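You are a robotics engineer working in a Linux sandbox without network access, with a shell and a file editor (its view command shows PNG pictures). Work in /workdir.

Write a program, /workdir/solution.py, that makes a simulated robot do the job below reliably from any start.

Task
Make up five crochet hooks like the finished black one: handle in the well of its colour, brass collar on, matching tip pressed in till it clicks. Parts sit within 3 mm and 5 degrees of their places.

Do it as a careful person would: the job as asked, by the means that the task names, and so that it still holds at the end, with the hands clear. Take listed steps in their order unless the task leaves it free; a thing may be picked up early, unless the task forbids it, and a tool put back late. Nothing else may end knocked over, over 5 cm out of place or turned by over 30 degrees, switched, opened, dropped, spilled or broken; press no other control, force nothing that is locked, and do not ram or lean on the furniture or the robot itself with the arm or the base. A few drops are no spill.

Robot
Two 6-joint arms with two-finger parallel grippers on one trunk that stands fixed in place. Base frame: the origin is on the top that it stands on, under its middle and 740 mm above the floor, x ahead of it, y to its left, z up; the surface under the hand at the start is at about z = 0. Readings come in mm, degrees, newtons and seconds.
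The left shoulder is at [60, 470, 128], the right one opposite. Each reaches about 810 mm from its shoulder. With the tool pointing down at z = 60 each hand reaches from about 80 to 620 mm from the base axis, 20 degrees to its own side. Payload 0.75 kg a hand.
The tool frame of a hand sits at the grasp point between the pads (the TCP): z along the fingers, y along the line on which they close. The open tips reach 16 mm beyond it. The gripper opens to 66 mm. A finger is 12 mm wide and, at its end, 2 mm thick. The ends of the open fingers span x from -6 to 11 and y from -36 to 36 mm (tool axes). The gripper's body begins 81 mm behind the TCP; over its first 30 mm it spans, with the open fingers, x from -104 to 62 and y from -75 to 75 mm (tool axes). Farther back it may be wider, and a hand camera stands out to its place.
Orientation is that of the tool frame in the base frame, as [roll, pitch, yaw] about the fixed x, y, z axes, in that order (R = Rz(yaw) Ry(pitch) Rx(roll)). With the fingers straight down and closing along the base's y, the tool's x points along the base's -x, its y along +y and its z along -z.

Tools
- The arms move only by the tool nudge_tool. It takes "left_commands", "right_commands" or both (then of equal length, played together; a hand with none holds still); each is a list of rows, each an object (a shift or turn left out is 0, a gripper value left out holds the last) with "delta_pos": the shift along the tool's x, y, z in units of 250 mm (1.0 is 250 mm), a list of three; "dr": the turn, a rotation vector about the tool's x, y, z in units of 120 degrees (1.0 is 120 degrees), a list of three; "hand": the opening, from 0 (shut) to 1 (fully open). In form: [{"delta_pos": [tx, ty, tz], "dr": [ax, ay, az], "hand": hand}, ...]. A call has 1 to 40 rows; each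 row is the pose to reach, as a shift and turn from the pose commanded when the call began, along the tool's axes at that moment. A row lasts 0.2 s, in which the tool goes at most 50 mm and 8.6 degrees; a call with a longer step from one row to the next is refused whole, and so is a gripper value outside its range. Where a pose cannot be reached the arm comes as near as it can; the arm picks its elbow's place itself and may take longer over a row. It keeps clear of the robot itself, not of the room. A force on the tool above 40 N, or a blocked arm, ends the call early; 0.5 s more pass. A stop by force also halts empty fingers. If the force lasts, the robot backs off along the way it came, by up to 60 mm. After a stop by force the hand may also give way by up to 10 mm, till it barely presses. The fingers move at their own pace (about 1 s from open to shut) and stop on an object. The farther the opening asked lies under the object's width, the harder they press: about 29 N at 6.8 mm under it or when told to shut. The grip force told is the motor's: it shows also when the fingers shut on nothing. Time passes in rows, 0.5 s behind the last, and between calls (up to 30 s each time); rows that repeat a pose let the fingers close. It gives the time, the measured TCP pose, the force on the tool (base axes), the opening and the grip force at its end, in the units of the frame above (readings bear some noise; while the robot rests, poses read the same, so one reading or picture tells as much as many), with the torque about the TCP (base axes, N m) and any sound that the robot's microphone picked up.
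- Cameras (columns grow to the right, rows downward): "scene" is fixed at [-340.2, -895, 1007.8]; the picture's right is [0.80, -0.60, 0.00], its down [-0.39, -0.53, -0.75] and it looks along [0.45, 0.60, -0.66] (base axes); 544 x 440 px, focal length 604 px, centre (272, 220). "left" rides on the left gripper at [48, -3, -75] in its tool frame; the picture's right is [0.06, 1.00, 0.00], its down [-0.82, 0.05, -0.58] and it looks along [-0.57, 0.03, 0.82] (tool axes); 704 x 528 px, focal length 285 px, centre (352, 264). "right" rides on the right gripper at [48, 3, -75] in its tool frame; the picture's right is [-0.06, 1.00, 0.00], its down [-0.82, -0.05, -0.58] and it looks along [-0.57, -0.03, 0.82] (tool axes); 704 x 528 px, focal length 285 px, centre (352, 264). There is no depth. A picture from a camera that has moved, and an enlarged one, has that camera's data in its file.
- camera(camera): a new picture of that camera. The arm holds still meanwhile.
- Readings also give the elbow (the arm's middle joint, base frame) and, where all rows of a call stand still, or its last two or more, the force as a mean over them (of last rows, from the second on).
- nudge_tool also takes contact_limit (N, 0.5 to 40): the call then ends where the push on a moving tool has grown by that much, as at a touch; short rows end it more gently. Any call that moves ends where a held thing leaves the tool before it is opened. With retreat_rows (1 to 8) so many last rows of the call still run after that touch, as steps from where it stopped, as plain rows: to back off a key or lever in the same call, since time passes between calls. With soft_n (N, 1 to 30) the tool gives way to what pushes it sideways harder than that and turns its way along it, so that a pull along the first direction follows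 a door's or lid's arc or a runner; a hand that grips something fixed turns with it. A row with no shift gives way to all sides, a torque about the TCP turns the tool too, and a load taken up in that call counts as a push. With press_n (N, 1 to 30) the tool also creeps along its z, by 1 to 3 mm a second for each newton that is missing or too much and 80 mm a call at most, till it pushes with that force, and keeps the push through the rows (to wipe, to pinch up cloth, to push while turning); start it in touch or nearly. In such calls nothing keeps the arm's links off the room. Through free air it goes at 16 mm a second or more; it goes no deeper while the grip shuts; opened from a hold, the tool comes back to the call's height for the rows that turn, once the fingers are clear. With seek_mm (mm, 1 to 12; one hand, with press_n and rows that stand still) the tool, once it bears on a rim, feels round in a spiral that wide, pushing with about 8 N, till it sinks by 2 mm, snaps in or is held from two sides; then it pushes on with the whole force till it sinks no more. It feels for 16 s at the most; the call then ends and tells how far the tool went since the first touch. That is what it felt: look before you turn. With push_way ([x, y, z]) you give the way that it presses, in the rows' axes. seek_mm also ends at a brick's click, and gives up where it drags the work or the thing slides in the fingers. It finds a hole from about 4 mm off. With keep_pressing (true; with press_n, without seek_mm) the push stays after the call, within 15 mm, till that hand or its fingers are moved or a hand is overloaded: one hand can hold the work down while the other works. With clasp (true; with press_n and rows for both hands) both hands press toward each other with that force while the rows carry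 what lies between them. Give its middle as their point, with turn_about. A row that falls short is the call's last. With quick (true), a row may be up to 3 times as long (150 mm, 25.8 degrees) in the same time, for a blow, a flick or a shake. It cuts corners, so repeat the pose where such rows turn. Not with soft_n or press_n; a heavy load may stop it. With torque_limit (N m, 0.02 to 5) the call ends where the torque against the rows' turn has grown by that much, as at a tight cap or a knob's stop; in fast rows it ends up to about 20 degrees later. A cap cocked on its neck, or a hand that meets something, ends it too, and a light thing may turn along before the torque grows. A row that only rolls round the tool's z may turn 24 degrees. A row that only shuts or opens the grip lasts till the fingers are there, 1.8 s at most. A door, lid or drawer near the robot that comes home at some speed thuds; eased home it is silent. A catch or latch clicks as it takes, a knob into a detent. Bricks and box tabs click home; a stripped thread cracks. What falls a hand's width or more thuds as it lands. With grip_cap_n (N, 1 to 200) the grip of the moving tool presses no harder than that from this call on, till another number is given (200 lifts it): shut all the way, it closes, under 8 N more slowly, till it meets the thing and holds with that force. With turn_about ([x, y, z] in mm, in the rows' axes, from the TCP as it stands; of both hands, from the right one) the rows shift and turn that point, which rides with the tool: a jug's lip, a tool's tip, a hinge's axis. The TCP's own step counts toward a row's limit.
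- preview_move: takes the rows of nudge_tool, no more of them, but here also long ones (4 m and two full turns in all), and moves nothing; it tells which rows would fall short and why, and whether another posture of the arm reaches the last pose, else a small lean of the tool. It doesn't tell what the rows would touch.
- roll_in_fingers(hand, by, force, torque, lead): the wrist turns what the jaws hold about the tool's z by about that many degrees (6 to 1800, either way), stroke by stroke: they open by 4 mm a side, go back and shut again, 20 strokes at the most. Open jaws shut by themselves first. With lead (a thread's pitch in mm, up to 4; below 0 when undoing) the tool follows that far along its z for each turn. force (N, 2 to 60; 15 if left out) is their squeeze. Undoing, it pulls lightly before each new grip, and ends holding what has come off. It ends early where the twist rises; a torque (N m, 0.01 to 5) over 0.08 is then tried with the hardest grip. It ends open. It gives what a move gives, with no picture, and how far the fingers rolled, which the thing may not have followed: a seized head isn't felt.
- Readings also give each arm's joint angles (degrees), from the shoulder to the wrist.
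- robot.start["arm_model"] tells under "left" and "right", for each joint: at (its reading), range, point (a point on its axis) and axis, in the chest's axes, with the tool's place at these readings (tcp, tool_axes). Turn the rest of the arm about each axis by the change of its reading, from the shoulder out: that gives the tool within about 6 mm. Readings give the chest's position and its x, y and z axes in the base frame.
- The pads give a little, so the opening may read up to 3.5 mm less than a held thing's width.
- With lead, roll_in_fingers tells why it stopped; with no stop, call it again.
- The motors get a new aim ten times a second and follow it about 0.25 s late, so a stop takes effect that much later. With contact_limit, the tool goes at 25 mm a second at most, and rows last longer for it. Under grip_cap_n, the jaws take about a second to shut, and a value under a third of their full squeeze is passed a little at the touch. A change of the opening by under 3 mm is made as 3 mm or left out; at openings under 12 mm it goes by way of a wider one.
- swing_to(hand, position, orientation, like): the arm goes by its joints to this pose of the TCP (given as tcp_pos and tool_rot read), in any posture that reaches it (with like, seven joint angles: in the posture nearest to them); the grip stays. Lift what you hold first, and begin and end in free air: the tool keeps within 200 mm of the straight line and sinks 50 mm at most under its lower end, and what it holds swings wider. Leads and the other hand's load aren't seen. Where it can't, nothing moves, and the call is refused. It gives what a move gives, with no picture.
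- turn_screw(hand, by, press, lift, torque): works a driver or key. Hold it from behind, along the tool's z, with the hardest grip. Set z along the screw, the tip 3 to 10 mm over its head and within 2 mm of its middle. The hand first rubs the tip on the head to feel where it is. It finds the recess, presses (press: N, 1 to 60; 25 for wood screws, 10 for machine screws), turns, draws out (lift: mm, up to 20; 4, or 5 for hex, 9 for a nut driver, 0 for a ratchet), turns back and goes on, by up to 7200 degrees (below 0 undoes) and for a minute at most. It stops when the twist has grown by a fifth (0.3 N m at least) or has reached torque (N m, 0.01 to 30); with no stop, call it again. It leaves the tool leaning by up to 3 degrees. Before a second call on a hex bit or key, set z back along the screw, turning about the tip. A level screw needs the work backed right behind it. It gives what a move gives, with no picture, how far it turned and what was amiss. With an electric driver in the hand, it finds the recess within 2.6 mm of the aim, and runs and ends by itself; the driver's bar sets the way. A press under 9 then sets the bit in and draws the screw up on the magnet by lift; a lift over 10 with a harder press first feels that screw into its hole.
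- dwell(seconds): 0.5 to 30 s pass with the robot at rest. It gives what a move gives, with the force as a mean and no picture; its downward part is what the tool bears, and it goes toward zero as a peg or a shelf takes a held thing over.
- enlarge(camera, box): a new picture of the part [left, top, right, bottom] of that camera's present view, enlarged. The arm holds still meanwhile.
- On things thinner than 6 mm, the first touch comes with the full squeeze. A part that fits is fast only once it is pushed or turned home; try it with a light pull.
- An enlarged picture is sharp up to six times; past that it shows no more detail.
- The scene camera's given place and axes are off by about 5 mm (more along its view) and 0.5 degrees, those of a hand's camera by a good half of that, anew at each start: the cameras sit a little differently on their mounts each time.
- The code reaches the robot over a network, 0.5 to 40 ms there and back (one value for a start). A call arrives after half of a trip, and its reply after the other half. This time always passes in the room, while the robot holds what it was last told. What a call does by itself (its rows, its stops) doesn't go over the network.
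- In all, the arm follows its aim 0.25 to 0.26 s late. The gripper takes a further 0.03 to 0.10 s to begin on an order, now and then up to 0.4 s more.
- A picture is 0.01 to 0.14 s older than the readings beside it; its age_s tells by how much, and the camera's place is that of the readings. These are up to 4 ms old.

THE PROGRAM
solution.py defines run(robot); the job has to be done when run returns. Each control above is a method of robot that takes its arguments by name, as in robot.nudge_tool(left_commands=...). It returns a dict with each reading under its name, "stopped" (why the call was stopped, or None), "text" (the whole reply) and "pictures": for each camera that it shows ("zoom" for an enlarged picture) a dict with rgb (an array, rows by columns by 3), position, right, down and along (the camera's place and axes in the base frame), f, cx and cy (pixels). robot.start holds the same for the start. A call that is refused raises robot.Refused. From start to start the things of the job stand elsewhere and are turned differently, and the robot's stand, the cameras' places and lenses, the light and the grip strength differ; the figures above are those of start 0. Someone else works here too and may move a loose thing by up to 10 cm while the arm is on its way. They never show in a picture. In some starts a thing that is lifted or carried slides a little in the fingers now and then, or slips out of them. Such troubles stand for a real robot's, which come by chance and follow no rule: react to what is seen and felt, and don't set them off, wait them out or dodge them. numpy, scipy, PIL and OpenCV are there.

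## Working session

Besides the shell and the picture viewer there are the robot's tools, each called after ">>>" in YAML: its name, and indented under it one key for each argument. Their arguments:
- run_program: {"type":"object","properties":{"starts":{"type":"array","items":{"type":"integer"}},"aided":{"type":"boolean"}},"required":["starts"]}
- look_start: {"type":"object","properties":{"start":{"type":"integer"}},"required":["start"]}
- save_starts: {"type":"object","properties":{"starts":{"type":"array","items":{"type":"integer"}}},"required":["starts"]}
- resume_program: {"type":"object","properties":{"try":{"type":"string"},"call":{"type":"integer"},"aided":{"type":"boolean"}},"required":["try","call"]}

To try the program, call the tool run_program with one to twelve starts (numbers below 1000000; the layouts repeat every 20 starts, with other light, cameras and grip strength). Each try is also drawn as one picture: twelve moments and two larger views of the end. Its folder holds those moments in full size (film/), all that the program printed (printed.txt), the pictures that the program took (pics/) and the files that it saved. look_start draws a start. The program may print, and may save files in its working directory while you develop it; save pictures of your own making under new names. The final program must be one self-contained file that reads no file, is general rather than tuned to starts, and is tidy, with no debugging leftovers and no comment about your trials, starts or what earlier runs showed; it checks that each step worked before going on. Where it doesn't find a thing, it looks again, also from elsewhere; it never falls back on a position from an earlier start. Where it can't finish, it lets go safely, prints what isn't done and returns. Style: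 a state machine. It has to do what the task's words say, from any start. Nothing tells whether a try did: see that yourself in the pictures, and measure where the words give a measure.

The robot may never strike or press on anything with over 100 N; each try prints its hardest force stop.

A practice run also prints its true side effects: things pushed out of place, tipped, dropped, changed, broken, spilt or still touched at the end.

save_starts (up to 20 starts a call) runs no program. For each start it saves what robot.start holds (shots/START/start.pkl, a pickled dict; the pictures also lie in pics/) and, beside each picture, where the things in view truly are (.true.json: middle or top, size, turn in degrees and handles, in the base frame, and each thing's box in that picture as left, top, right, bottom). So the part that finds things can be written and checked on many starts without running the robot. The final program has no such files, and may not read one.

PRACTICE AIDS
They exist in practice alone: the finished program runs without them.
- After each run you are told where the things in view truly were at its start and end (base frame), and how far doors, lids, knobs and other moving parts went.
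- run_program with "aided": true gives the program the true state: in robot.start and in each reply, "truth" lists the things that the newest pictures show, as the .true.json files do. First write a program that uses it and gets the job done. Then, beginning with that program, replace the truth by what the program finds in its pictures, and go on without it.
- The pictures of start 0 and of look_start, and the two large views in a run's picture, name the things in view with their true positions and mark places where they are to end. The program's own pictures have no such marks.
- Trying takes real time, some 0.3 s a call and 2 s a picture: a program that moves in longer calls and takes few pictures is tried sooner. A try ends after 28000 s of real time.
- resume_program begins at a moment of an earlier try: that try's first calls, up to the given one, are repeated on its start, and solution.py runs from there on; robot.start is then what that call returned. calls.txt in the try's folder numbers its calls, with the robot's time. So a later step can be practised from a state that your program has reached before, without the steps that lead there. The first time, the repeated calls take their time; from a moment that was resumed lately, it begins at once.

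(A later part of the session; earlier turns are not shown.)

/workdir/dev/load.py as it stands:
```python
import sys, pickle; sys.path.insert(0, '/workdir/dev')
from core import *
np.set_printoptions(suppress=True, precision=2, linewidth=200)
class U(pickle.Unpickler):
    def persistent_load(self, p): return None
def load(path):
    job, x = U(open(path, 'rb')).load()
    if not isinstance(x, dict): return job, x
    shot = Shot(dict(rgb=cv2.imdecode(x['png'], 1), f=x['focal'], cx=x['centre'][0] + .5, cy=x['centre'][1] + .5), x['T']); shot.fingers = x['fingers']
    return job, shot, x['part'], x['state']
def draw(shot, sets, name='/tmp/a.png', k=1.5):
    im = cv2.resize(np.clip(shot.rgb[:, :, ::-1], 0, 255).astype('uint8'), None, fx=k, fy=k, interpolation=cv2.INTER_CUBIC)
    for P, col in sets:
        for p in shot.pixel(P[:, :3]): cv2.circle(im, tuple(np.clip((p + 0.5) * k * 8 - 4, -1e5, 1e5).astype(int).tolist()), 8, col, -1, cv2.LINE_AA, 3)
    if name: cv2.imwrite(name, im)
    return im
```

```bash
cd /workdir; cat src/30_vision.py src/40_things.py
```

```text
# ---------------------------------------------------------------- edges and pictures
# An edge model is an array with one row per edge point: its place, the edge's direction, the
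# way out of the shape, and weights of the log colour that is higher inside than outside.

COLOURS = ("red", "yellow", "green", "blue", "purple")
CONTRAST = {"red": (1, -0.6, -0.4), "yellow": (0.4, 0.5, -0.9), "green": (-0.8, 0.8, 0),
            "blue": (-0.8, 0, 0.8), "purple": (0.1, -0.8, 0.7), "brass": (0.8, 0.4, -1.0),
            "black": (-0.4, -0.3, -0.3), "grey": (-0.8, 0.1, 0.7), "light": (0.2, 0.4, 0.5)}
PAINTS = {"red": (170, 32, 35), "yellow": (200, 155, 20), "green": (35, 120, 55), "blue": (40, 80, 165),
          "purple": (115, 45, 140)}


def chroma(rgb):
    tone = np.log(np.asarray(rgb, float) + 10)
    return tone - tone.mean(-1, keepdims=True)


def edge_points(points, along, out, colour):
    return np.hstack(np.broadcast_arrays(points, along, out, np.array(CONTRAST[colour], float)))


def line_edge(a, b, out, count, colour):
    a, b = np.array(a, float), np.array(b, float)
    return edge_points(a + (b - a) * (np.arange(count)[:, None] + 0.5) / count, unit(b - a), out, colour)


def ring_edge(centre, radius, count, colour, out=(1, 0)):
    R = spin(2, (np.arange(count) + 0.5) * 2 * np.pi / count)
    return edge_points(centre + radius * R[..., 0], R[..., 1], out[0] * R[..., 0] + out[1] * UP, colour)


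def carry_edges(T, edges):
    R = T[:3, :3].T
    return np.hstack([carry(T, edges[:, :3]), edges[:, 3:6] @ R, edges[:, 6:9] @ R, edges[:, 9:]])


def camera_pose(picture):
    axes = np.array([picture["right"], picture["down"], picture["along"]], float).T
    return pose(rotation(rotation_vector(axes)), picture["position"])


def finger_edges(opening):
    edges = []
    for side in (-1, 1):
        near, far = (np.array([x, side * opening / 2, 15.5]) for x in (7.7, -1.9))
        back, inner = np.array([0.211, side * 0.4, -1]), np.array([-0.321, side * 0.08, -1])
        corner = near + [0, side * 3.0, 0]
        edges += [line_edge(near - [1.4, 0, 0], far + [1.4, 0, 0], [0, -side, 0], 8, "black"),
                  line_edge(corner + 2 * back, corner + 26 * back, [1, 0, 1], 12, "black"),
                  line_edge(far + 2 * inner, far + 22 * inner, [0, -side, 0], 12, "black")]
    return np.vstack(edges)


def finger_hulls(opening):
    """Each finger as a convex body: rows of a face's normal and offset, in the tool frame."""
    slices = ((15.5, -1.9, 7.7, 0, 3), (-40, -22, 20, 4, 26), (-55, -29, 29, 5, 30), (-77, -29, 29, 5, 30))
    return [ConvexHull([(x, side * (opening / 2 + y), z) for z, x0, x1, y0, y1 in slices
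                        for x in (x0, x1) for y in (y0, y1)]).equations for side in (-1, 1)]


def sample(image, pixels, blend=cv2.INTER_LINEAR):
    flat = pixels.astype(np.float32).reshape(len(pixels), -1, 2)
    values = cv2.remap(image, flat, None, blend, borderMode=cv2.BORDER_CONSTANT, borderValue=[np.nan] * 3)
    return values.reshape(pixels.shape[:-1] + (3,))


class Shot:
    """A picture with the best guess of its camera's pose."""

    def __init__(self, picture, T, mount=None, opening=0.0):
        self.rgb = np.asarray(picture["rgb"], np.float32)
        self.size = np.array(self.rgb.shape[1::-1])
        self.focal, self.centre = picture["f"], np.array([picture["cx"], picture["cy"]]) - 0.5
        self.T = T
        self.fingers = [] if mount is None else [faces @ mount for faces in finger_hulls(opening)]
        self.tones = None

    @property
    def eye(self):
        return self.T[:3, 3]

    def local(self, points):
        return (points - self.eye) @ self.T[:3, :3]

    def project(self, local):
        return self.centre + self.focal * local[..., :2] / np.maximum(local[..., 2:], 1)

    def pixel(self, points):
        return self.project(self.local(points))

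    def behind_fingers(self, local):
        hidden = np.zeros(len(local), bool)
        for faces in self.fingers:
            slope = local @ faces[:, :3].T
            cut = (1.2 - faces[:, 3]) / np.where(np.abs(slope) < 1e-9, 1e-9, slope)
            hidden |= np.where(slope < 0, cut, 0).max(1) < np.minimum(np.where(slope < 0, 1, cut).min(1), 1)
        return hidden

    def sees(self, points):
        local = self.local(points)
        pixels = self.project(local)
        return ((local[:, 2] > 20) & (pixels > 5).all(1) & (pixels < self.size - 6).all(1)
                & ~self.behind_fingers(local))

    def shows(self, points, colour, strength):
        """For each of the points, whether it has this one of the five colours."""
        tint = chroma(sample(self.rgb, self.pixel(points)))
        nearest = (tint @ unit(chroma(list(PAINTS.values()))).T).argmax(1)
        wanted = COLOURS.index("yellow" if colour == "brass" else colour)
        return (nearest == wanted) & (norm(tint) > strength)

    def match(self, edges, reach, shiny=False):
        """Look for each edge along its normal, within `reach` pixels.

        Returns how far out it lies, whether it was seen, and the pixels it moves per mm.
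        """
        points, local = edges[:, :3], self.local(edges[:, :3])
        pixels = self.project(local)
        along = unit(self.pixel(points + 0.05 * edges[:, 3:6]) - pixels)
        normal = along[:, ::-1] * [1, -1]
        normal *= np.where((normal * (self.pixel(points + 0.05 * edges[:, 6:9]) - pixels)).sum(1) < 0, -1, 1)[:, None]
        gain = np.c_[normal * self.focal, -(normal * (pixels - self.centre)).sum(1)] / local[:, 2:]

        steps = np.arange(-reach - 2, reach + 2.01, 0.5)
        rgb = sample(self.rgb, pixels[:, None, None] + normal[:, None, None] * steps[:, None, None]
                     + along[:, None, None] * np.array([[-1], [0], [1]])).mean(2)
        if shiny:  # glints on brass would outshine its outline, so they are tinted and dimmed
            rgb *= 1 - np.clip((rgb[..., 1:2] - 190) / 50, 0, 1) * [0, 0.2, 0.6]
            rgb *= 110 / np.maximum(rgb.max(-1, keepdims=True), 110)
        tone = np.einsum("nkc,nc->nk", np.log(rgb + 12), edges[:, 9:])
        contrast = np.nan_to_num(tone[:, :-8] + tone[:, 1:-7] + tone[:, 2:-6]
                                 - tone[:, 8:] - tone[:, 7:-1] - tone[:, 6:-2]) / 3
        sharpness = np.nan_to_num(norm(rgb[:, 3:-5] - rgb[:, 5:-3]))
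        best = (np.clip(contrast, 0, 0.5) * np.sqrt(sharpness) * np.exp(-0.5 * (steps[4:-4] / reach) ** 2)).argmax(1)
        rows = np.arange(len(edges))
        across = np.nan_to_num(rgb[rows[:, None], best[:, None] + np.arange(9)])
        drop = -np.diff(np.einsum("nkc,nc->nk", across, unit(across[:, :2].sum(1) - across[:, -2:].sum(1))))
        drop = np.clip(drop - 0.3 * drop.max(1, keepdims=True), 0, None)
        offset = steps[best + 4] + drop @ np.arange(-1.75, 1.76, 0.5) / np.maximum(drop.sum(1), 1e-6)
        return offset, contrast[rows, best] > 0.06, gain @ self.T[:3, :3].T

    def sweep(self, edges, shifts, gap):
        """How well the edges fit the picture at each of the shifts."""
        if self.tones is None:
            self.tones = np.log(cv2.GaussianBlur(self.rgb, (0, 0), 0.8) + 12)
            cells = np.stack(np.meshgrid(*(np.arange(2, n, 4) for n in self.size)), -1)
            rays = np.concatenate([(cells - self.centre) / self.focal, np.ones_like(cells[..., :1])], -1)
            hidden = self.behind_fingers(500 * rays.reshape(-1, 3)).reshape(cells.shape[:2])
            self.tones[cv2.resize(hidden.astype(np.uint8), tuple(self.size.tolist())) > 0] = np.nan
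        moves = (shifts @ self.T[:3, :3]).astype(np.float32)
        tones = []
        for side in (-gap, gap):
            local = self.local(edges[:, :3] + side * edges[:, 6:9]).astype(np.float32)
            scale = np.float32(self.focal) / np.maximum(local[:, 2:] + moves[:, 2], 1)
            pixels = np.stack([(local[:, i:i + 1] + moves[:, i]) * scale + np.float32(self.centre[i])
                               for i in (0, 1)], -1)
            tones.append(sample(self.tones, pixels, cv2.INTER_NEAREST))
        contrast = ((tones[0] - tones[1]) @ edges[:, 9:, None].astype(np.float32))[..., 0]
        return np.clip(np.nan_to_num(contrast), -0.15, 0.3).sum(0)


def robust_step(H, offset, information, pull, reach):
    """The change that best explains the edges' offsets and a prior, and what is known after it."""
    step = np.zeros(H.shape[1])
    noise = max(0.35, reach / 5) ** 2 * max(1.0, len(H) / 30)
    for width in (reach / 2, reach / 4, reach / 4):
        weight = 1 / (1 + ((offset - H @ step) / width) ** 2) / noise
        total = information + H.T @ (H * weight[:, None])
        step = np.linalg.solve(total, H.T @ (weight * offset) + information @ pull)
    return step, total


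def rigid_gain(points, gain, pivot):
    """Pixels that edges move per twist of their body about the pivot."""
    return np.hstack([gain, np.cross(points - pivot, gain)])


def calibrate_mount(picture, mount, opening):
    """Find the camera's place on the hand from the fingertips in its picture."""
    shot, edges, change = Shot(picture, mount), finger_edges(opening), np.zeros(6)
    information = np.diag(1 / np.array([8, 8, 8, 0.002, 0.002, 0.002]) ** 2)
    for reach in (16, 12, 8, 4, 2, 2):
        moved = carry_edges(twist(change), edges)
        offset, seen, gain = shot.match(moved, reach)
        H = rigid_gain(moved[:, :3], gain, np.zeros(3))
        change = change + robust_step(H[seen], offset[seen], information, -change, reach)[0]
    return inverse(twist(change)) @ mount, np.mean(seen & (np.abs(offset) < 0.7))


# ---------------------------------------------------------------- the things of the job

WELL_DEPTH, BOARD_TOP, STEM = 28.0, 19.0, 11.5
SEATS = {"handle": 0.0, "collar": 90.0, "tip": 90.5}  # a part's foot above the handle's foot
SHANKS = dict(zip(COLOURS, (6, 7, 8, 9, 10)), black=12)
AROUND = np.linspace(0.3, 1.737, 14)
NOTCH = np.r_[np.c_[AROUND, 60.2 - 15 * np.cos(AROUND)], [(AROUND[-1], 64.1), (AROUND[-1], 65.4)],
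              np.c_[AROUND, 66.25 - 3.3 * np.cos(AROUND)][::-2]] + [0.035, 0]  # half its outline: angle, height


class Fixture:
    """A block that stands on the table and carries parts."""

    def __init__(self, name, size, belief):
        self.name, self.size, self.belief = name, np.array(size, float), belief
        self.slots = belief.add([1.0, 1.0, 0.01])
        self.top, self.found = size[2], False

    def place(self, mean=None):
        x, y, yaw = (self.belief.mean if mean is None else mean)[self.slots]
        return pose(spin(2, yaw), (x, y, 0))

    def covers(self, points):
        return (np.abs(carry(inverse(self.place()), points))[..., :2] < self.size[:2] / 2).all(-1)

    def sides(self):
        for axis, sign in itertools.product((0, 1), (-1, 1)):
            out, along = sign * np.eye(3)[axis], np.eye(3)[1 - axis] * self.size / 2
            yield out * self.size / 2 - along, out * self.size / 2 + along, out, int(norm(along) / 6)

    def edges(self, T, eye):
        eye, lift, edges = carry(inverse(T), eye), self.top * UP, []
        for a, b, out, count in self.sides():
            facing = (eye - a) @ out > 0
            edges.append(line_edge(a + lift * (not facing), b + lift * (not facing), out, count, "grey"))
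        return carry_edges(T, np.vstack(edges))


class Stand(Fixture):
    """The wooden stand: six wells in a row, each with a dot of its colour beside it."""

    def __init__(self, belief):
        super().__init__("stand", (300, 80, 39), belief)
        self.wells = {c: np.array([48.0 * k - 120, 11.9, self.top]) for k, c in enumerate(SHANKS)}
        self.dots = {c: well - [0, 35.2, 0] for c, well in self.wells.items()}
        self.model = np.vstack(
            [ring_edge(dot, 9.8, 14, colour) for colour, dot in self.dots.items()]
            + [ring_edge(self.wells[colour], 9.4, 10, "black") for colour in COLOURS]
            + [line_edge(a + self.top * UP, b + self.top * UP, out, count // 2 + 2, "light")
               for a, b, out, count in self.sides()])

    def edges(self, T, eye):
        return carry_edges(T, self.model)


class Part:
    """A turned part. Its frame has the origin at the foot, z along the axis and x out of a tip's notch."""

    def __init__(self, kind, colour):
        self.kind, self.colour = kind, colour
        self.holder = self.local = self.last = None
        self.fitted, self.facing_known = False, kind != "tip"
        self.setbacks = self.pressings = self.searches = 0
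        if kind == "handle":
            self.hold, self.width = 78.0, 18.0
            knots = [(0, 7.5), (1.5, 9), (89.5, 9), (90, 8.5), (90, 6), (101.2, 6), (102, 5.2)]
        elif kind == "collar":
            self.hold, self.width = 8.0, 18.0
            knots = [(0, 8.15), (0.8, 8.93), (11.2, 8.93), (12, 8.15)]
        else:
            self.hold, self.width = 29.0, SHANKS[colour]
            r = self.width / 2
            knots = [(0, 2), (1.5, 3), (STEM, 3), (STEM, 7.5), (14.5, 7.5), (16.5, r), (68, r), (73, 0.8 * r),
                     (77, 0.28 * r)]
        self.length = knots[-1][0]
        self.profile = np.array([(0, 0), *knots, (self.length, 0)], float)  # rows of height and radius
        self.normals = unit(np.diff(self.profile, axis=0) * [1, -1])  # outward and upward, per face
        self.cones = np.hstack([self.profile[:-1], self.profile[1:]])[self.normals[:, 0] > 0]
        corners = zip(self.profile[1:], self.normals, self.normals[1:])
        self.rings = np.vstack([ring_edge(z * UP, r, 2 * int(4 + 1.2 * r), colour, unit(below + above))
                                for (z, r), below, above in corners if above[1] > below[1]])

    def __str__(self):
        return f"{self.colour} {self.kind}"

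    def place(self):
        return self.local if self.holder is None else self.holder.place() @ self.local

    def put(self, T, holder):
        self.holder = holder
        self.local = T if holder is None else inverse(holder.place()) @ T

    def lose(self):
        self.last, self.holder, self.local = self.middle(), None, None
        self.facing_known, self.pressings, self.searches = self.kind != "tip", 0, 0

    def ends(self):
        return carry(self.place(), [0 * UP, self.length * UP])

    def middle(self):
        return self.ends().mean(0)

    def upright(self):
        return self.place()[2, 2] > 0.8

    def on_side(self):
        """The pose in which the part lies along x, with its middle over the origin."""
        slope = (7.5 - self.width / 2) / 53.5 if self.kind == "tip" else 0.0
        R = spin(1, np.pi / 2 + slope)
        return pose(R, (self.profile[:, 1].max() - 24 * slope) * UP - R[:, 2] * self.length / 2)

    def gap(self, T, eye, points, beyond=1.0):
        """How far the lines of sight to the points pass outside the part."""
        eye, rays = carry(inverse(T), eye), (points - eye) @ T[:3, :3]
        low, r_low, high, r_high = self.cones.T[:, :, None]
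        slope = (r_high - r_low) / (high - low)
        level = np.maximum((rays[:, :2] ** 2).sum(1), 1e-9)
        nearest = -(rays[:, :2] @ eye[:2]) / level
        rise = slope * rays[:, 2]
        nearest = nearest + norm(eye[:2] + nearest[:, None] * rays[:, :2]) * rise / np.sqrt(
            level * np.maximum(level - rise ** 2, 1e-9))
        ends = (np.array([low, high]) - eye[2]) / (rays[:, 2] + 1e-9)
        first, last = np.maximum(ends.min(0), 0), np.minimum(ends.max(0), beyond)
        at = eye + np.clip(nearest, first, last)[..., None] * rays
        gap = np.where(first <= last, norm(at[..., :2]) - r_low - slope * (at[..., 2] - low), np.inf).min(0)
        in_bore = (norm((eye + rays)[:, :2]) < 4.5) & (np.abs(eye[2] + rays[:, 2] - 11) < 2)
        return np.where(in_bore & (self.kind == "collar"), np.inf, gap)

    def edges(self, T, eye):
        """The outline as seen from the eye, and the mouth of the bore."""
        view, edges = carry(inverse(T), eye), [self.rings]
        for low, r_low, high, r_high in self.cones:
            slope = (r_high - r_low) / (high - low)
            cosine = (r_low + slope * (view[2] - low)) / max(norm(view[:2]), 1e-6)
            for side in (-1, 1) if abs(cosine) < 0.9 and high - low > 2.5 else ():
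                out = spin(2, bearing(view) + side * np.arccos(cosine))[:, 0]
                edges.append(line_edge(r_low * out + low * UP, r_high * out + high * UP, out - slope * UP,
                                       int((high - low) / 7) + 2, self.colour))
        edges = np.vstack(edges)
        edges = edges[self.gap(np.eye(4), view, edges[:, :3] + 0.03 * edges[:, 6:9], np.inf) > 0]
        from_above = view[2] > self.length + 0.6 * norm(view[:2])
        if self.kind == "tip":
            edges = edges[(edges[:, 2] < 46) | (edges[:, 2] > 67)]  # the hook's notch lies between
        elif self.kind == "handle" and from_above:
            edges = np.vstack([edges, ring_edge(101 * UP, 3.1, 12, "black")])
        elif from_above:
            mouth = ring_edge(11.2 * UP, 6.4, 20, self.colour, (-1, 0))
            edges = np.vstack([edges, mouth[mouth[:, :2] @ unit(view[:2]) > 0]])
        return carry_edges(T, edges)

    def skin(self, T, eye):
        """Points that show the part's colour."""
        if self.kind == "collar" and T[2, 2] > 0.8:
            return carry(T, ring_edge(10 * UP, 8.0, 12, "brass")[:, :3])
        axis = carry(T, np.linspace(0.2, 0.85, 12)[:, None] * self.length * UP)
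        return axis + unit(eye - axis) * self.width

    def balls(self, T):
        """Spheres (centre and radius) that stand in for the part."""
        rows = [(z, max(r_low, r_high)) for low, r_low, high, r_high in self.cones if high - low > 2
                for z in np.linspace(low, high, 2 * int((high - low) / 11 + 1) + 1)[1::2]]
        heights, radii = np.array(rows).T
        return np.c_[carry(T, heights[:, None] * UP), radii]
```

```bash
cd /workdir; cat src/50_world.py; cat dev/dbg.py; cat dev/only.py; cat dev/build.sh
```

```text
# ---------------------------------------------------------------- what the robot knows

class World:
    """The arms, the fixtures and the parts; looks that update them, and moves among them."""

    def __init__(self, robot):
        self.robot, self.belief = robot, Belief()
        self.left, self.right = self.arms = [Arm(robot, side, self.belief) for side in ("left", "right")]
        self.stand = Stand(self.belief)
        self.rack = Fixture("handle board", (190, 170, BOARD_TOP), self.belief)
        self.tray = Fixture("tip board", (240, 190, BOARD_TOP), self.belief)
        self.fixtures = [self.stand, self.rack, self.tray]
        self.handles = {colour: Part("handle", colour) for colour in COLOURS}
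        self.tips = {colour: Part("tip", colour) for colour in COLOURS}
        self.collars = [Part("collar", "brass") for _ in COLOURS]
        self.sample = [Part("handle", "black"), Part("tip", "black")]
        seat = self.stand.wells["black"] - WELL_DEPTH * UP
        for part in self.sample:
            part.holder, part.local = self.stand, pose(p=seat + SEATS[part.kind] * UP)
        self.blanks = []  # places where something only looked like a part

    def parts(self):
        """The parts whose places are known."""
        every = [*self.handles.values(), *self.collars, *self.tips.values(), *self.sample]
        return [part for part in every if part.local is not None and getattr(part.holder, "found", True)]

    def floor(self, points):
        """The height of what is under the points: a fixture or the table."""
        return sum(fixture.top * fixture.covers(points) for fixture in self.fixtures if fixture.found)

    def face_tips(self):
        """Tips that stand as delivered have their notches along their board, by the side they are on."""
        tips = [tip for tip in self.tips.values() if tip.holder is self.tray]
        side = sum(tip.local[1, 3] for tip in tips)
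        for tip in tips:
            tip.local, tip.facing_known = pose(spin(2, 0 if side > 0 else np.pi), tip.local[:3, 3]), True

    # ------------------------------------------------------------ looking

    def snap(self, arm):
        picture = self.robot.camera(camera=arm.side)["pictures"][arm.side]
        arm.read(camera_pose(picture) @ inverse(arm.read_mount))
        return Shot(picture, arm.place() @ arm.mount, arm.mount, arm.opening)

    def zoom(self, arm, shot, points):
        """A picture of the points, enlarged to twice the size, from where the shot was taken."""
        half, pixels = shot.size // 4, shot.pixel(np.array(points))
        centre = np.clip((pixels.min(0) + pixels.max(0)) / 2, half, shot.size - half).astype(int)
        box = [*(centre - half).tolist(), *(centre + half).tolist()]
        picture = self.robot.enlarge(camera=arm.side, box=box)["pictures"]["zoom"]
        return Shot(picture, shot.T, arm.mount, arm.opening)

    def visible(self, shot, edges, but=None):
        """The edges (or points) that nothing hides, and that have nothing of their colour behind them."""
        edges = edges[shot.sees(edges[:, :3])]
        for part in self.parts():
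            if part is not but and len(edges):
                alike = but is not None and but.kind == "tip" and part.colour == but.colour
                edges = edges[part.gap(part.place(), shot.eye, edges[:, :3], np.inf if alike else 1.0) > 0.7]
        return edges

    def landmarks(self, shot, fixture, T):
        """A fixture's edges that are seen from near and steeply enough to be measured."""
        edges = fixture.edges(T, shot.eye)
        rays = shot.eye - edges[:, :3]
        return self.visible(shot, edges[norm(rays) ** 2 < 650 * rays[:, 2]])

    def align(self, arm, shot, fixture, guess, loose):
        """Fit the belief to a fixture's edges, starting from a guess of the fixture's place.

        Returns the share of the edges that fit, how surprising the fit is, and the new belief.
        """
        prior, cover, slots = self.belief.mean.copy(), self.belief.cover.copy(), fixture.slots
        mean = prior.copy()
        mean[slots] = guess
        if loose:
            prior[slots] = guess
        cover[slots, slots] += np.square([60, 60, 0.4] if loose else [0.15, 0.15, 0.001])
        information = np.linalg.inv(cover)
        for reach in (10, 7, 4, 2, 2):
            tool, T = arm.place(mean), fixture.place(mean)
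            shot.T = tool @ arm.mount
            edges = self.landmarks(shot, fixture, T)
            if len(edges) < 12:
                return 0.0, 0.0, None
            offset, seen, gain = shot.match(edges, reach)
            H = -rigid_gain(edges[:, :3], gain, tool[:3, 3]) @ arm.sensitivity(mean)
            H[:, slots] = rigid_gain(edges[:, :3], gain, T[:3, 3])[:, [0, 1, 5]]
            step, total = robust_step(H[seen], offset[seen], information, prior - mean, reach)
            mean += step
        share = np.mean(seen & (np.abs(offset - H @ step) < 0.9))
        if not fixture.found:
            share *= min(1.0, len(edges) / (0.7 * len(fixture.edges(T, shot.eye))))
        if fixture is self.stand and loose:
            dots = [(self.visible(shot, carry(T, [fixture.dots[colour]])), colour) for colour in COLOURS]
            wrong = [not shot.shows(dot, colour, 0.05)[0] for dot, colour in dots if len(dot)]
            share *= sum(wrong) <= 0.3 * len(wrong)
        return share, (mean - prior) @ information @ (mean - prior), (mean, np.linalg.inv(total))

    def guesses(self, shot, fixture, centre, half):
        """The best places (x, y, yaw) for a fixture in a rectangle of the table."""
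        def best(centre, shifts, yaws, gap, stride):
            for yaw in yaws:
                edges = fixture.edges(pose(spin(2, yaw), [*centre, 0]), shot.eye)[::stride]
                score = shot.sweep(edges, shifts, gap)
                yield score.max(), np.r_[centre + shifts[score.argmax(), :2], yaw]

        turn = 360 if fixture is self.stand else 180
        rough = sorted(best(centre, grid(*half, 8), np.arange(0, turn, 5) * DEG, 8, 2), key=lambda r: -r[0])
        fine = [max(best(g[:2], grid(15, 15, 2.5), g[2] + np.arange(-4, 5, 2) * DEG, 4, 1), key=lambda r: r[0])
                for _, g in rough[:4]]
        return [g for _, g in sorted(fine, key=lambda r: -r[0])]

    def fix(self, arm, shot, fixture, search=None):
        """Update the belief from a fixture in a shot; `search` is a rectangle to find it in."""
        known = self.belief.mean[fixture.slots]
        period = 2 * np.pi if fixture is self.stand else np.pi
        done = False
        shot.T = arm.place() @ arm.mount
        for guess in [known] if search is None else self.guesses(shot, fixture, *search)[:2]:
            guess[2] -= period * np.round((guess[2] - known[2]) / period)
            for loose in (False, True)[not fixture.found:]:
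                share, surprise, belief = self.align(arm, shot, fixture, guess, loose)
                done = share > (0.85 if not fixture.found else 0.7 if loose else 0.6) and surprise < 35
                self.note('fix', arm.side, fixture.name, loose, share, surprise, guess)
                if done:
                    self.belief.mean, self.belief.cover = belief
                    fixture.found = True
                    break
            if done:
                break
        shot.T = arm.place() @ arm.mount
        return done

    def note(self, *a):
        pass

    def look(self, arm):
        shot = self.snap(arm)
        counts = [(len(self.landmarks(shot, f, f.place())), f) for f in self.fixtures if f.found]
        for count, fixture in sorted(counts, key=lambda c: -c[0]):
            if count >= 20:
                self.fix(arm, shot, fixture) or self.fix(arm, shot, fixture, (fixture.place()[:2, 3], (130, 130)))
        return shot

    def outline(self, shot, part, T):
        """The edges of a part at pose T that can be seen."""
        edges = part.edges(T, shot.eye)
        return self.visible(shot, edges[edges[:, 2] > self.floor(carry(T, part.length / 2 * UP)) - 0.3], but=part)

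    def fit(self, shot, part, T, frame, spread, reaches):
        """Fit a part's pose to a shot, from T, with a prior spread of twists in a frame.

        Returns the pose, the share of the visible edges that fit, and their number (-1 if it is hidden).
        """
        change, fitted = np.zeros(6), T
        information = np.diag(1 / np.square(spread))
        for reach in reaches:
            edges = self.outline(shot, part, fitted)
            if len(edges) < 8:
                return T, 0.0, -1
            offset, seen, gain = shot.match(edges, reach, shiny=part.kind == "collar" and T[2, 3] < 45)
            H = rigid_gain(edges[:, :3], gain, carry(frame, change[:3])) @ np.kron(np.eye(2), frame[:3, :3])
            step, _ = robust_step(H[seen], offset[seen], information, -change, reach)
            change = change + step
            fitted = frame @ twist(change) @ inverse(frame) @ T
        good = seen & (np.abs(offset - H @ step) < 0.5 * reach)
        self.note('fit', shot, part, edges, offset, good, change)
        return fitted, good.mean(), good.sum()

    def coloured(self, shot, part, T):
        points = self.visible(shot, part.skin(T, shot.eye), but=part)
        return len(points) > 0 and shot.shows(points, part.colour, 0.12 if part.kind == "collar" else 0.22).mean() > 0.55

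    def resting(self, part, fixture, lying):
        """The poses that a loose part can have on a fixture or on the table (None), over the origin."""
        top = fixture.top if fixture else 0.0
        sunk = {("handle", self.rack): [13, 0], ("handle", self.stand): [WELL_DEPTH], ("tip", self.tray): [STEM]}
        depths = sunk.get((part.kind, fixture), [] if part.kind == "tip" else [0])
        turns = np.arange(0, 180 if part.kind == "collar" else 360, 10) * DEG if lying else []
        return ([pose(p=(top - depth) * UP) for depth in depths]
                + [pose(spin(2, turn), top * UP) @ part.on_side() for turn in turns])

    def free(self, part, points):
        """For each of the points, whether the part could be there, or something else explains the place."""
        taken = [other.middle() for other in self.parts() if other.holder not in self.arms] + self.blanks
        if self.stand.found:
            marks = [*self.stand.dots.values(), *(self.stand.wells.values() if part.kind == "collar" else [])]
            taken += list(carry(self.stand.place(), marks))
        return (norm(points[:, None, :2] - np.reshape(taken, (-1, 3))[:, :2]) > 13).all(1)

    def fit_resting(self, shot, part, T, shift, reaches):
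        """Fit the pose of a part that stands or lies on something; it may be off by about `shift`."""
        if T[2, 2] > 0.8:
            T = pose(aligning(T[:3, 2], UP) @ T[:3, :3], T[:3, 3])
            pivot, spread = T[:3, 3], [shift, shift, 0.4, 0.012, 0.012, 0.001]
        else:
            pivot, spread = carry(T, part.length / 2 * UP), [shift, shift, 0.4, 0.012, 0.012, 0.04 * shift]
        fitted, share, count = self.fit(shot, part, T, pose(p=pivot), spread, reaches)
        return shifted(fitted, (pivot - carry(fitted @ inverse(T), pivot)) * UP), share, count

    def hunt(self, shot, part, centre, half, on=None):
        """Look for a part in a square, standing or lying anywhere, or only standing on one fixture.

        Notes its place and returns True if it is found.
        """
        found, cell = [], grid(24, 24, 1.5)
        for tile, fixture in itertools.product(grid(half + 24, half + 24, 48) + [*centre[:2], 0],
                                               [on] if on else [None, *self.fixtures]):
            top = fixture.top if fixture else 0.0
            points = tile + cell + (top + 8) * UP
            room = fixture.covers(points) if fixture else self.floor(points) == 0
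            if not room.any() or not shot.sees(points[::40]).any():
                continue
            room &= self.free(part, points)
            for there in self.resting(part, fixture, not on and shot.shows(points, part.colour, 0.12).any()):
                edges = part.edges(shifted(there, tile), shot.eye)
                edges = edges[edges[:, 2] > top - 0.3]
                score = shot.sweep(edges, cell, 1.5) / len(edges) * room
                T = shifted(there, tile + cell[score.argmax()])
                if score.max() > 0.08 and self.coloured(shot, part, T):
                    found.append((score.max(), T, fixture))
        results = []
        for score, T, fixture in sorted(found, key=lambda f: -f[0])[:12]:
            T, share, count = self.fit_resting(shot, part, T, 3.0, (8, 5, 3, 3) if shot.focal > 400 else (4, 3, 2, 2))
            if share > 0.62 and count >= 12 and self.free(part, carry(T, [part.length / 2 * UP]))[0]:
                results.append((share + score + 0.25 * (T[2, 3] < self.floor(T[:3, 3]) - 5), T, fixture))
        if results:
            part.put(*max(results, key=lambda r: r[0])[1:])
            self.note('found', part, part.middle(), part.place()[:3, 2], [round(float(r[0]), 2) for r in results])
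        return bool(results)

    def refit(self, shot, part, shift, around=0):
        """Measure a resting part anew, if need be `around` its place. False if it is seen not to be there."""
        reaches, there = (16, 10, 6, 4, 3) if shot.focal > 400 else (8, 5, 3, 2, 2), part.place()
        T, share, count = self.fit_resting(shot, part, there, shift, reaches)
        if share < 0.7 and count >= 0 and around:
            shifts = grid(around, around, 1.5)
            there = shifted(there, shifts[shot.sweep(self.outline(shot, part, there), shifts, 1.5).argmax()])
            second = self.fit_resting(shot, part, there, shift, reaches)
            if second[1] > max(share, 0.62):
                T, share, count = second
        if share > 0.48:
            part.put(T, part.holder)
        return share > 0.48 or count < 0

    def refit_held(self, shot, part, pads):
        """Measure how a part sits between the pads, where it may have slid or tilted."""
        T = part.place()
        spread = np.array([2, 0.5, 2, 0.01, {"handle": 0.08, "collar": 0.03, "tip": 0.04}[part.kind], 0.01])
        best, slides = 0.5, (0, 5, -5, 10) + (15, 20, 25) * (part.kind != "collar")
        for tilt, slide in itertools.product((0, 10, -10, 20, -20, 30, -30), slides):
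            start = pads @ pose(spin(1, tilt * DEG)) @ inverse(pads) @ T @ pose(p=-slide * UP)
            fitted, share, count = self.fit(shot, part, start, pads, spread, (20, 12, 7, 4, 3))
            merit = share * min(count / 14, 1) - 0.002 * (abs(tilt) + abs(slide))
            if merit > best:
                best = merit
                part.put(fitted, part.holder)
            if best > 0.8:
                break

    def find_notch(self, shot, tip):
        """Measure which way the notch of a tip faces, from the sharp steps along its outline."""
        T, radius = tip.place(), tip.width / 2
        eye, turns = bearing(carry(inverse(T), shot.eye)), np.arange(-180, 180, 1.5) * DEG
        across = unit(np.gradient(NOTCH * [radius, 1], axis=0)[:, ::-1] * [1, -1]) / [radius, 1]
        tones = []
        for gap in (-0.6, -0.2, 0.2, 0.6):
            half = NOTCH + gap * across
            angle, height = np.r_[half, half * [-1, 1]].T[..., None, None]
            angle, height = angle + turns[:, None], height + np.linspace(-1.5, 1.5, 7)
            points = np.stack(np.broadcast_arrays(radius * np.cos(angle), radius * np.sin(angle), height), -1)
            tones.append(np.log(sample(shot.rgb, shot.pixel(carry(T, points))) + 12))
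        steps = norm(np.diff(tones, axis=0))
        sharp = np.nan_to_num(2.5 * steps[1] - 1.25 * (steps[0] + steps[2])).clip(0, 1)
        score = (sharp * np.clip(4 * np.cos(angle - eye) - 1, 0, 1)).sum(0).max(1)
        turn = turns[score.argmax()]
        rival = score[np.cos(turns - turn) < np.cos(12 * DEG)].max()
        self.note('notch', tip, turn / DEG, score.max(), rival, eye / DEG)
        if score.max() > max(5.0, 1.3 * rival):
            trust = np.clip(abs(turn) / (4.5 * DEG) - 0.33, 0, 1)  # small turns are mostly noise
            tip.local, tip.facing_known = tip.local @ pose(spin(2, trust * turn)), True
        elif not tip.facing_known:
            tip.local = tip.local @ pose(spin(2, eye + np.pi))

    # ------------------------------------------------------------ moving

    def clearance(self, arm, postures, opening, held=None, but=(), other_arm=True):
        """The least distance from the arm to anything else, for each posture."""
        centres, radii = arm.balls(postures, opening, held)
        other = self.arms[arm is self.left]
        others, sizes = other.balls(other.q[None], other.opening)
        balls = [np.c_[others[0], sizes]] * other_arm + [[(0, 0, z, 60) for z in range(0, 600, 60)]]
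        balls += [part.balls(part.place()) for part in self.parts() if part.holder is not arm and part not in but]
        balls = np.vstack(balls)
        flat = centres.reshape(-1, 3)
        squares = (flat ** 2).sum(1)[:, None] - 2 * flat @ balls[:, :3].T + (balls[:, :3] ** 2).sum(1)
        gap = np.minimum((np.sqrt(np.abs(squares)) - balls[:, 3]).min(1), flat[:, 2])
        for fixture in self.fixtures:
            if fixture.found:
                outside = np.abs(carry(inverse(fixture.place()), flat)) - fixture.size * [0.5, 0.5, 1]
                gap = np.minimum(gap, norm(np.maximum(outside, 0)))
        return (gap.reshape(len(postures), -1) - radii).min(1)

    def travel(self, arm, T, opening=None):
        """Take the hand to T on a way that keeps clear of everything."""
        arm.sync()
        chain, start, goal = arm.chain, arm.q, arm.reach(T)
        held = arm.held and arm.held.balls(arm.held.local)
        width = max(arm.opening, opening or 0)

        def raised(q, height, inward=0.0):
            there = shifted(chain.forward(q), height * UP - inward * spin(2, q[0])[:, 0])
            return np.clip(chain.solve(there), np.minimum(chain.LOW, q), np.maximum(chain.HIGH, q))

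        ends = [chain.forward(q) for q in (start, goal)]
        room = self.clearance(arm, np.array([start, goal]), width, held)

        def cost(a, b):
            length = norm(chain.forward(a)[:3, 3] - chain.forward(b)[:3, 3]) + 60 * np.abs(a - b).max()
            if length < 1:
                return 0.0, np.inf
            postures = np.linspace(a, b, int(length / 12) + 2)
            tcp = chain.links(postures)[4]
            need = np.min([r + 0.3 * norm(tcp - end[:3, 3]) for r, end in zip(room, ends)], 0).clip(max=28)
            gap = self.clearance(arm, postures, width, held)
            return length + 40 + 60 * np.maximum(need - gap, 0).max() + 2000 * (gap.min() < min(3, *room) - 1), gap.min()

        lifts = (0, 30, 65, 105, 150)
        ups, downs = ([raised(q, h) if h else q for h in lifts] for q in (start, goal))
        up_costs, down_costs = [cost(start, q)[0] for q in ups], [cost(q, goal)[0] for q in downs]
        best, way = np.inf, None
        for detour in (None, (40, 0), (40, 110), (0, -90), (110, 110)):
            for i, j in sorted(np.ndindex(5, 5), key=lambda p: up_costs[p[0]] + down_costs[p[1]]):
                middle = [ups[i], downs[j]]
                if detour:
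                    middle.insert(1, raised((ups[i] + downs[j]) / 2, *detour))
                total = up_costs[i] + down_costs[j]
                if total + norm(chain.forward(ups[i])[:3, 3] - chain.forward(downs[j])[:3, 3]) < best:
                    total += sum(cost(a, b)[0] for a, b in zip(middle, middle[1:]))
                    if total < best:
                        best, way = total, middle + [goal]
            if best < 1800:
                break
        self.note('travel', arm.side, best, room)
        if best > 3000:
            raise Trouble("no clear way")
        if not arm.follow(way, opening=opening):
            raise Trouble("the arm was stopped on its way")



# ---- dev hooks
import pickle, time, os
np.set_printoptions(suppress=True, precision=2, linewidth=200)
_LOG = open('log.txt', 'w')
_N = [0]
_LAST = {'shot': None, 'im': None, 'name': None}
def L(*a):
    print(*[round(float(x), 2) if isinstance(x, (float, np.floating)) else x for x in a], file=_LOG, flush=True)
def _flush():
    if _LAST.pop('dirty', None): cv2.imwrite(_LAST['name'], _LAST['im'])
def _canvas(shot):
    if _LAST['shot'] is not shot:
        _flush()
        _N[0] += 1
        _LAST.update(shot=shot, name='v%04d.jpg' % shot.call, im=cv2.resize(np.clip(shot.rgb[:, :, ::-1], 0, 255).astype('uint8'), None, fx=1.5, fy=1.5, interpolation=cv2.INTER_CUBIC))
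    return _LAST['im']
def _dots(shot, P, col):
    im = _canvas(shot)
    for p in shot.pixel(P): cv2.circle(im, tuple(np.clip((p + 0.5) * 1.5 * 8 - 4, -1e5, 1e5).astype(int).tolist()), 8, col, -1, cv2.LINE_AA, 3)
def _note(self, kind, *a):
    if kind == 'fit':
        shot, part, edges, offset, good, change = a
        _dots(shot, edges[good, :3], (0, 255, 0)); _dots(shot, edges[~good, :3], (0, 0, 255))
        _LAST['dirty'] = True
        L('   fit', _LAST['name'], part, 'share', good.mean(), len(good), 'bias', np.median(offset), change[:3], change[3:] / DEG)
    else:
        L('  ', kind, *a)
World.note = _note
_send = Arm.send
def _dsend(self, aims, opening=None, **o):
    r = _send(self, aims, opening, **o); rep = self.reply
    L('    mv', self.side[0], 't', rep['time'], 'n', len(aims), 'at', self.place()[:3, 3], 'lag', (self.q - self.chain.solve(self.aim)) / DEG, 'F', np.array(rep[self.side + '_wrist_force']), 'w', self.opening, rep[self.side + '_grasp_force'], o or '', rep['stopped'] or '', [l for l in rep['text'].split('\n') if 'sound' in l or 'click' in l or 'heard' in l] or '')
    if o or not r: L('    TEXT', rep['text'][:400].replace('\n', ' | '), [k for k in rep if not k.startswith(('left_', 'right_', 'chest'))])
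    return r
Arm.send = _dsend
import sys, types
_core = sys.modules['core'] = types.ModuleType('core')
for _k, _c in list(globals().items()):
    if isinstance(_c, type) and _c.__module__ == __name__: _c.__module__ = 'core'; setattr(_core, _k, _c)
class _P(pickle.Pickler):
    def persistent_id(self, o): return 'robot' if o is _JOB[0].robot else None
_JOB = []; _CALLS = [0]; _ONLY = None
def _dump(name, extra=None):
    job = _JOB[0]; saved = [a.reply for a in job.world.arms]
    for a in job.world.arms: a.reply = {k: v for k, v in a.reply.items() if k != 'pictures'}
    def plain(o):
        return o
    with open(name, 'wb') as f: _P(f).dump((job, extra))
    for a, r in zip(job.world.arms, saved): a.reply = r
class _Counted:
    def __init__(self, robot): self._r = robot; self.start = robot.start; self.Refused = robot.Refused
    def __getattr__(self, name):
        f = getattr(self._r, name)
        def call(*a, **k):
            _CALLS[0] += 1; r = f(*a, **k)
            if r.get('truth'): _TRUTH.append((_CALLS[0], r['truth']))
            if r.get('pictures'):
                _LAST['pic'] = _CALLS[0]; _LAST['arg'] = k
                _LAST['raw'] = {kk: v for kk, v in list(r['pictures'].values())[0].items() if kk != 'rgb'}
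            return r
        return call
_TRUTH = []
_shot_init = Shot.__init__
def _dshot(self, picture, *a, **k):
    _shot_init(self, picture, *a, **k); self.call = _CALLS[0]
Shot.__init__ = _dshot
_fit = World.fit
def _dfit(self, shot, part, T, *a, **k):
    if _LAST.get('dumped') is not shot:
        _LAST['dumped'] = shot
        _dump('s%04d.pkl' % shot.call, dict(T=shot.T, focal=shot.focal, centre=shot.centre, fingers=shot.fingers, png=cv2.imencode('.png', shot.rgb.astype('uint8'))[1], part=part, state=_LAST.get('state')))
    return _fit(self, shot, part, T, *a, **k)
World.fit = _dfit
_look = World.look
def _dlook(self, arm):
    shot = _look(self, arm); _LAST['dumped'] = shot
    _dump('s%04d.pkl' % shot.call, dict(T=shot.T, focal=shot.focal, centre=shot.centre, fingers=shot.fingers, png=cv2.imencode('.png', shot.rgb.astype('uint8'))[1], part=None, state=_LAST.get('state')))
    return shot
World.look = _dlook
_note0 = World.note
def _note1(self, kind, *a):
    if kind == 'STATE':
        _LAST['state'] = a[0]; a = a + ('call', _CALLS[0])
        if a[0] in ('choose', 'carry', 'insert', 'recover'): _dump('j%04d.pkl' % _CALLS[0], a[0])
    _note0(self, kind, *a)
World.note = _note1
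def _run(robot):
    job = Job(_Counted(robot)); _JOB.append(job)
    if _ONLY: job.hooks = {c: {} for c in _ONLY}
    job.run()
def run(robot):
    try: _run(robot)
    finally: _flush(); pickle.dump(_TRUTH, open('truth.pkl', 'wb'))
_ONLY = ('red', 'purple')
#!/bin/bash
# usage: build.sh [suffix files...]
cd /workdir; cat src/[0-9]*.py "$@" > solution.py; python3 -c "import ast;ast.parse(open('solution.py').read())"; cat src/[0-9]*.py > dev/core.py
python3 dev/lint.py dev/core.py
```

```bash
cd /workdir/dev; python3 sum.py 026; python3 k6.py 026; cat ent.py; cat k6.py
```

```text
start1001 ? r:gH l:bH l:rH l:yH l:pH r:bC r:bCx8 <the brass collar does not go in> r:bCx8 <the brass collar does not go in> r:bCx8 r:bCx5 r:bCx7{4,12} r:bCx5 r:pTs r:bTx5s r:gTx5s r:yTs r:rTx5s
start1002 ? l:bH r:gH l:rH r:rH l:pH l:yH r:yH r:bCx2 r:bCx2 r:bCx4 r:bC r:bCx2 r:pTs r:bTs r:gTs r:yTs r:rTs
start1003 r:gH l:rH r:rH l:bH r:bH l:yH l:pH r:pH r:bC r:bC r:bC r:bC r:bCx3 r:pTx2s r:bTx3s r:gTs r:yTs r:rTs
start1004 r:gHx2 r:bH l:rH l:pH r:pH l:yH r:yH{1,6} r:bC r:bCx2 r:bCx5 r:bC r:bC r:pTs r:bTs r:gTs r:yTs r:rTs
start1006 ? r:gH r:pH r:bH r:yH l:rH r:rH r:bC r:bC r:bC r:bCx3 r:bC r:pTs r:bTs r:gTs r:yT~~~ r:yT{21deg}s r:rTs
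start1007 r:gH l:bH l:pH l:rH r:rH l:yH r:yH r:bC r:bCx8 <the brass collar does not go in> r:bC r:bC r:bCx4 r:bC r:pTs r:bTs r:gTs r:yTs r:rTs
start1017 r:gH l:bH l:rH r:rH l:yH r:yH l:pH r:pH r:bCx2{3,10} r:bC r:bC r:bC r:bCx3 r:pTs r:bTs r:gTx3s r:yTs r:rTs
1001 pur err(tool x,y,up) [-0.19  0.65 -0.28] held [ 3.24 -0.14 11.59] touch [-1.81 -0.08  3.6 ] last [-1.81 -0.08  3.6 ] IN
1001 blu err(tool x,y,up) [-0.77 -0.29 -0.39] held [ 3.3  -0.1   9.38] touch [ 0.59 -0.53 11.87] last [ 0.59 -0.53 11.87] stall true 11.5
1001 blu err(tool x,y,up) [-0.74 -0.21 -0.54] held [ 2.79 -0.11 10.25] touch [-0.07  0.06 12.04] last [-0.07  0.06 12.04] stall true 11.5
1001 blu err(tool x,y,up) [-1.06 -0.39 -0.52] held [ 3.74 -0.1  10.23] touch [ 0.08 -0.5  12.29] last [ 0.08 -0.5  12.29] stall true 11.8
1001 gre err(tool x,y,up) [-1.15 -0.24 -0.33] held [ 3.27 -0.11 11.12] touch [-0.87 -0.97 11.94] last [-0.87 -0.97 11.94] stall true 11.7
1001 yel err(tool x,y,up) [-0.65  0.03 -0.25] held [ 4.3  -0.12 11.56] touch [-0.72 -0.72 11.9 ] last [-0.72 -0.72 11.9 ] stall true 11.7
1001 red err(tool x,y,up) [-0.87 -0.15  0.11] held [ 2.48 -0.12 11.48] touch [-0.05 -0.68 11.39] last [-0.05 -0.68 11.39] stall true 11.5
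1002 pur err(tool x,y,up) [-0.15  0.28 -0.29] held [ 2.87 -0.07  9.85] touch [-0.99  0.45 11.93] last [-0.99  0.45 11.93] stall true 11.7
1002 blu err(tool x,y,up) [0.36 0.51 0.29] held [ 2.45 -0.09  9.93] touch [-0.11  0.14 11.34] last [-0.2  -0.45 11.26] stall true 11.5
1002 gre err(tool x,y,up) [0.53 0.13 0.57] held [ 2.7  -0.06 11.7 ] touch [-0.21  0.58 11.06] last [-0.58  0.35 10.84] stall true 11.4
1002 yel err(tool x,y,up) [-0.28 -0.75 -0.03] held [ 2.75  0.01 12.12] touch [ 0.43 -0.65  7.58] last [ 0.43 -0.65  7.58] IN
1002 red err(tool x,y,up) [-0.14 -0.84  0.24] held [ 1.93 -0.08 10.58] touch [-0.27  0.87 11.34] last [-0.27  0.87 11.34] stall true 11.6
1003 pur err(tool x,y,up) [ 0.84 -0.01  0.4 ] held [ 2.68 -0.05 10.86] touch [-1.02 -0.02 10.33] last [-0.91  0.03  7.55] IN
1003 blu err(tool x,y,up) [ 0.54 -0.09  0.51] held [ 1.49 -0.06 11.8 ] touch [-0.19  0.2   5.43] last [-0.19  0.2   5.43] IN
1003 gre err(tool x,y,up) [ 0.4   0.03 -0.27] held [ 2.26 -0.03 11.38] touch [-1.11 -0.3   8.53] last [-1.5  -0.25  4.41] IN
1003 yel err(tool x,y,up) [-0.25  0.12 -0.57] held [ 3.55 -0.08 11.5 ] touch [-0.73 -0.11  5.61] last [-0.73 -0.11  5.61] IN
1003 red err(tool x,y,up) [-0.54  0.2  -0.57] held [ 3.78 -0.06 11.13] touch [-0.57 -1.54 12.09] last [-0.57 -1.54 12.09] stall true 11.5
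1004 pur err(tool x,y,up) [ 0.1   0.13 -0.03] held [ 1.87 -0.09 10.63] touch [-2.23 -0.31  8.24] last [-1.34 -0.25  4.26] IN
1004 blu err(tool x,y,up) [-0.31  0.16  0.22] held [ 1.93 -0.1  11.15] touch [-0.15 -0.64 11.49] last [-0.72 -0.77 11.37] stall true 11.6
1004 gre err(tool x,y,up) [-0.32 -0.24 -0.03] held [ 2.2  -0.06 11.11] touch [-1.73 -0.88 11.54] last [-1.73 -0.39 11.33] stall true 11.3
1004 yel err(tool x,y,up) [0.04 0.07 0.11] held [ 2.99 -0.07 12.39] touch [0.62 0.94 8.18] last [-1.16  0.25  4.92] IN
1004 red err(tool x,y,up) [0.58 0.11 0.19] held [ 1.99 -0.09 10.76] touch [-0.13 -1.17 10.38] last [-0.94 -0.06  6.64] IN
1006 pur err(tool x,y,up) [-0.21  0.03 -0.15] held [ 3.64 -0.07 10.28] touch [-0.04  0.08 10.1 ] last [-0.36  0.19  4.99] IN
1006 blu err(tool x,y,up) [-0.27 -0.41 -0.02] held [ 3.35 -0.08  9.75] touch [-0.46  0.21  9.27] last [-0.22  0.56  5.16] IN
1006 gre err(tool x,y,up) [ 0.3   0.33 -0.22] held [ 2.45 -0.07 10.61] touch [-0.09 -0.11  9.54] last [-0.4  -0.28  7.22] IN
1006 yel err(tool x,y,up) [-0.12  0.34 -0.87] held [ 3.89 -0.08  9.76] touch [-0.6   0.42 12.04] last [-0.6   0.42 12.04] stall true 11.2
1006 red err(tool x,y,up) [-0.58 -0.29 -0.37] held [ 3.06 -0.12  9.52] touch [0.43 1.02 5.71] last [0.43 1.02 5.71] IN
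1007 pur err(tool x,y,up) [ 0.71 -0.25 -0.21] held [ 2.2  -0.01  9.8 ] touch [0.4  0.03 5.2 ] last [0.4  0.03 5.2 ] IN
1007 blu err(tool x,y,up) [1.16 0.33 0.97] held [ 3.47 -0.04 12.22] touch [-0.53 -0.56 10.84] last [-0.74  0.11 10.73] stall true 11.7
1007 blu err(tool x,y,up) [0.18 0.33 1.07] held [ 2.93 -0.06 12.49] touch [-0.22 -0.1   7.69] last [-0.22 -0.1   7.69] IN
1007 gre err(tool x,y,up) [ 0.67 -0.    0.51] held [ 2.13 -0.02 10.51] touch [-0.24  0.54  7.45] last [-0.24  0.54  7.45] IN
1007 yel err(tool x,y,up) [1.06 0.36 1.36] held [ 2.19 -0.01 10.48] touch [0.46 0.34 9.92] last [0.46 0.34 9.92] stall true 11.3
1007 red err(tool x,y,up) [-0.25 -0.11 -0.28] held [ 1.52 -0.05  9.63] touch [-1.1  -1.08  3.38] last [-1.1  -1.08  3.38] IN
1017 pur err(tool x,y,up) [0.2  0.29 0.47] held [ 3.08 -0.14 10.4 ] touch [-4.49 -0.64 10.01] last [-4.9  -0.4   9.31] stall true 10.8
1017 blu err(tool x,y,up) [-0.12  0.2   0.01] held [ 2.83 -0.01 10.82] touch [0.14 0.58 7.31] last [0.14 0.58 7.31] IN
1017 gre err(tool x,y,up) [-0.65  0.52 -0.28] held [ 3.86  0.01 11.19] touch [-0.93 -0.12  6.66] last [-0.93 -0.12  6.66] IN
1017 yel err(tool x,y,up) [-0.36  0.33  0.44] held [ 3.79  0.02 10.88] touch [0.51 0.38 4.57] last [0.51 0.38 4.57] IN
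1017 red err(tool x,y,up) [-0.1   0.5   0.27] held [ 2.62 -0.06 11.29] touch [-2.43 -0.3  11.47] last [-2.43 -0.3  11.47] stall true 12.0
import sys,re
f,pat,nth=sys.argv[1],sys.argv[2],int(sys.argv[3]) if len(sys.argv)>3 else 0
k=-1;row=[]
for l in open('/workdir/runs/%s/log.txt'%f):
    if 'STATE approach' in l: on=pat in l; k+=on
    if 'STATE' in l or 'held' in l or 'TROUBLE' in l:
        if row: print('   ',' '.join(row)); row=[]
    if k!=nth or not on: continue
    if 'STATE' in l and ('line_up' in l or 'insert' in l): print(l.split()[1],l.split()[-1])
    if l.strip().startswith('held'): print('  ',l.strip())
    if l.strip().startswith('fit') and 'handle' in l and 'handle' not in pat: print('  ',l.strip()[:110])
    if l.strip().startswith(('left','pressed')):
        v=re.search(r'\[(.*?)\]',l)[1].split(); row.append('(%.1f %.1f|%.1f)'%tuple(map(float,v)))
from load import *
import sys,re,glob,os
for d in sorted(glob.glob('/workdir/runs/%s_start*'%sys.argv[1])):
    tr=dict(pickle.load(open(d+'/truth.pkl','rb')))
    log=open(d+'/log.txt').read()
    for seg in log.split('STATE approach')[1:]:
        if 'collar' not in seg[:40] or 'STATE line_up' not in seg: continue
        a=int(re.search(r'STATE line_up.*call (\d+)',seg)[1]); m=re.search(r'STATE enter.*call (\d+)',seg)
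        if not m: continue
        b=int(m[1])
        ent=seg[m.end():]; ent=ent[:ent.index('STATE')]
        L=[np.array(x.split(),float) for x in re.findall(r'left \[(.*?)\]',ent)]
        job,shot,_,st=load(d+'/s%04d.pkl'%b); local=job.move.part.local; h=job.handle_below(); hp=h.ends()[1]
        E=[];S=[]
        for c in range(a+1,b+1):
            if not os.path.exists(d+'/s%04d.pkl'%c): continue
            job,shot,_,st=load(d+'/s%04d.pkl'%c)
            if shot.focal>400: continue
            arm=job.move.arm; mid=carry(arm.place()@local,6*UP)
            t=[x for x in tr[c] if 'collar' in x['name'] and norm(np.array(x['centre'])-mid)<12]
            s=[x for x in tr[c] if 'handle' in x['name'] and norm(np.array(x['centre'][:2])-hp[:2])<12]
            if t and s: E.append(np.array(t[0]['centre'])-mid); S.append(np.array(s[0]['centre'])+51*UP-hp)
        if not E: continue
        R=arm.place()[:3,:3]*[1,1,-1]; e=np.mean(E,0)-np.mean(S,0)
        print(d[-4:],h.colour[:3],'err(tool x,y,up)',e@R,'held',carry(local,8*UP),'touch',L[1]@R,'last',L[-1]@R,'IN' if L[-1][2]<8.5 else 'stall true %.1f'%(L[-1][2]+e[2]))
```

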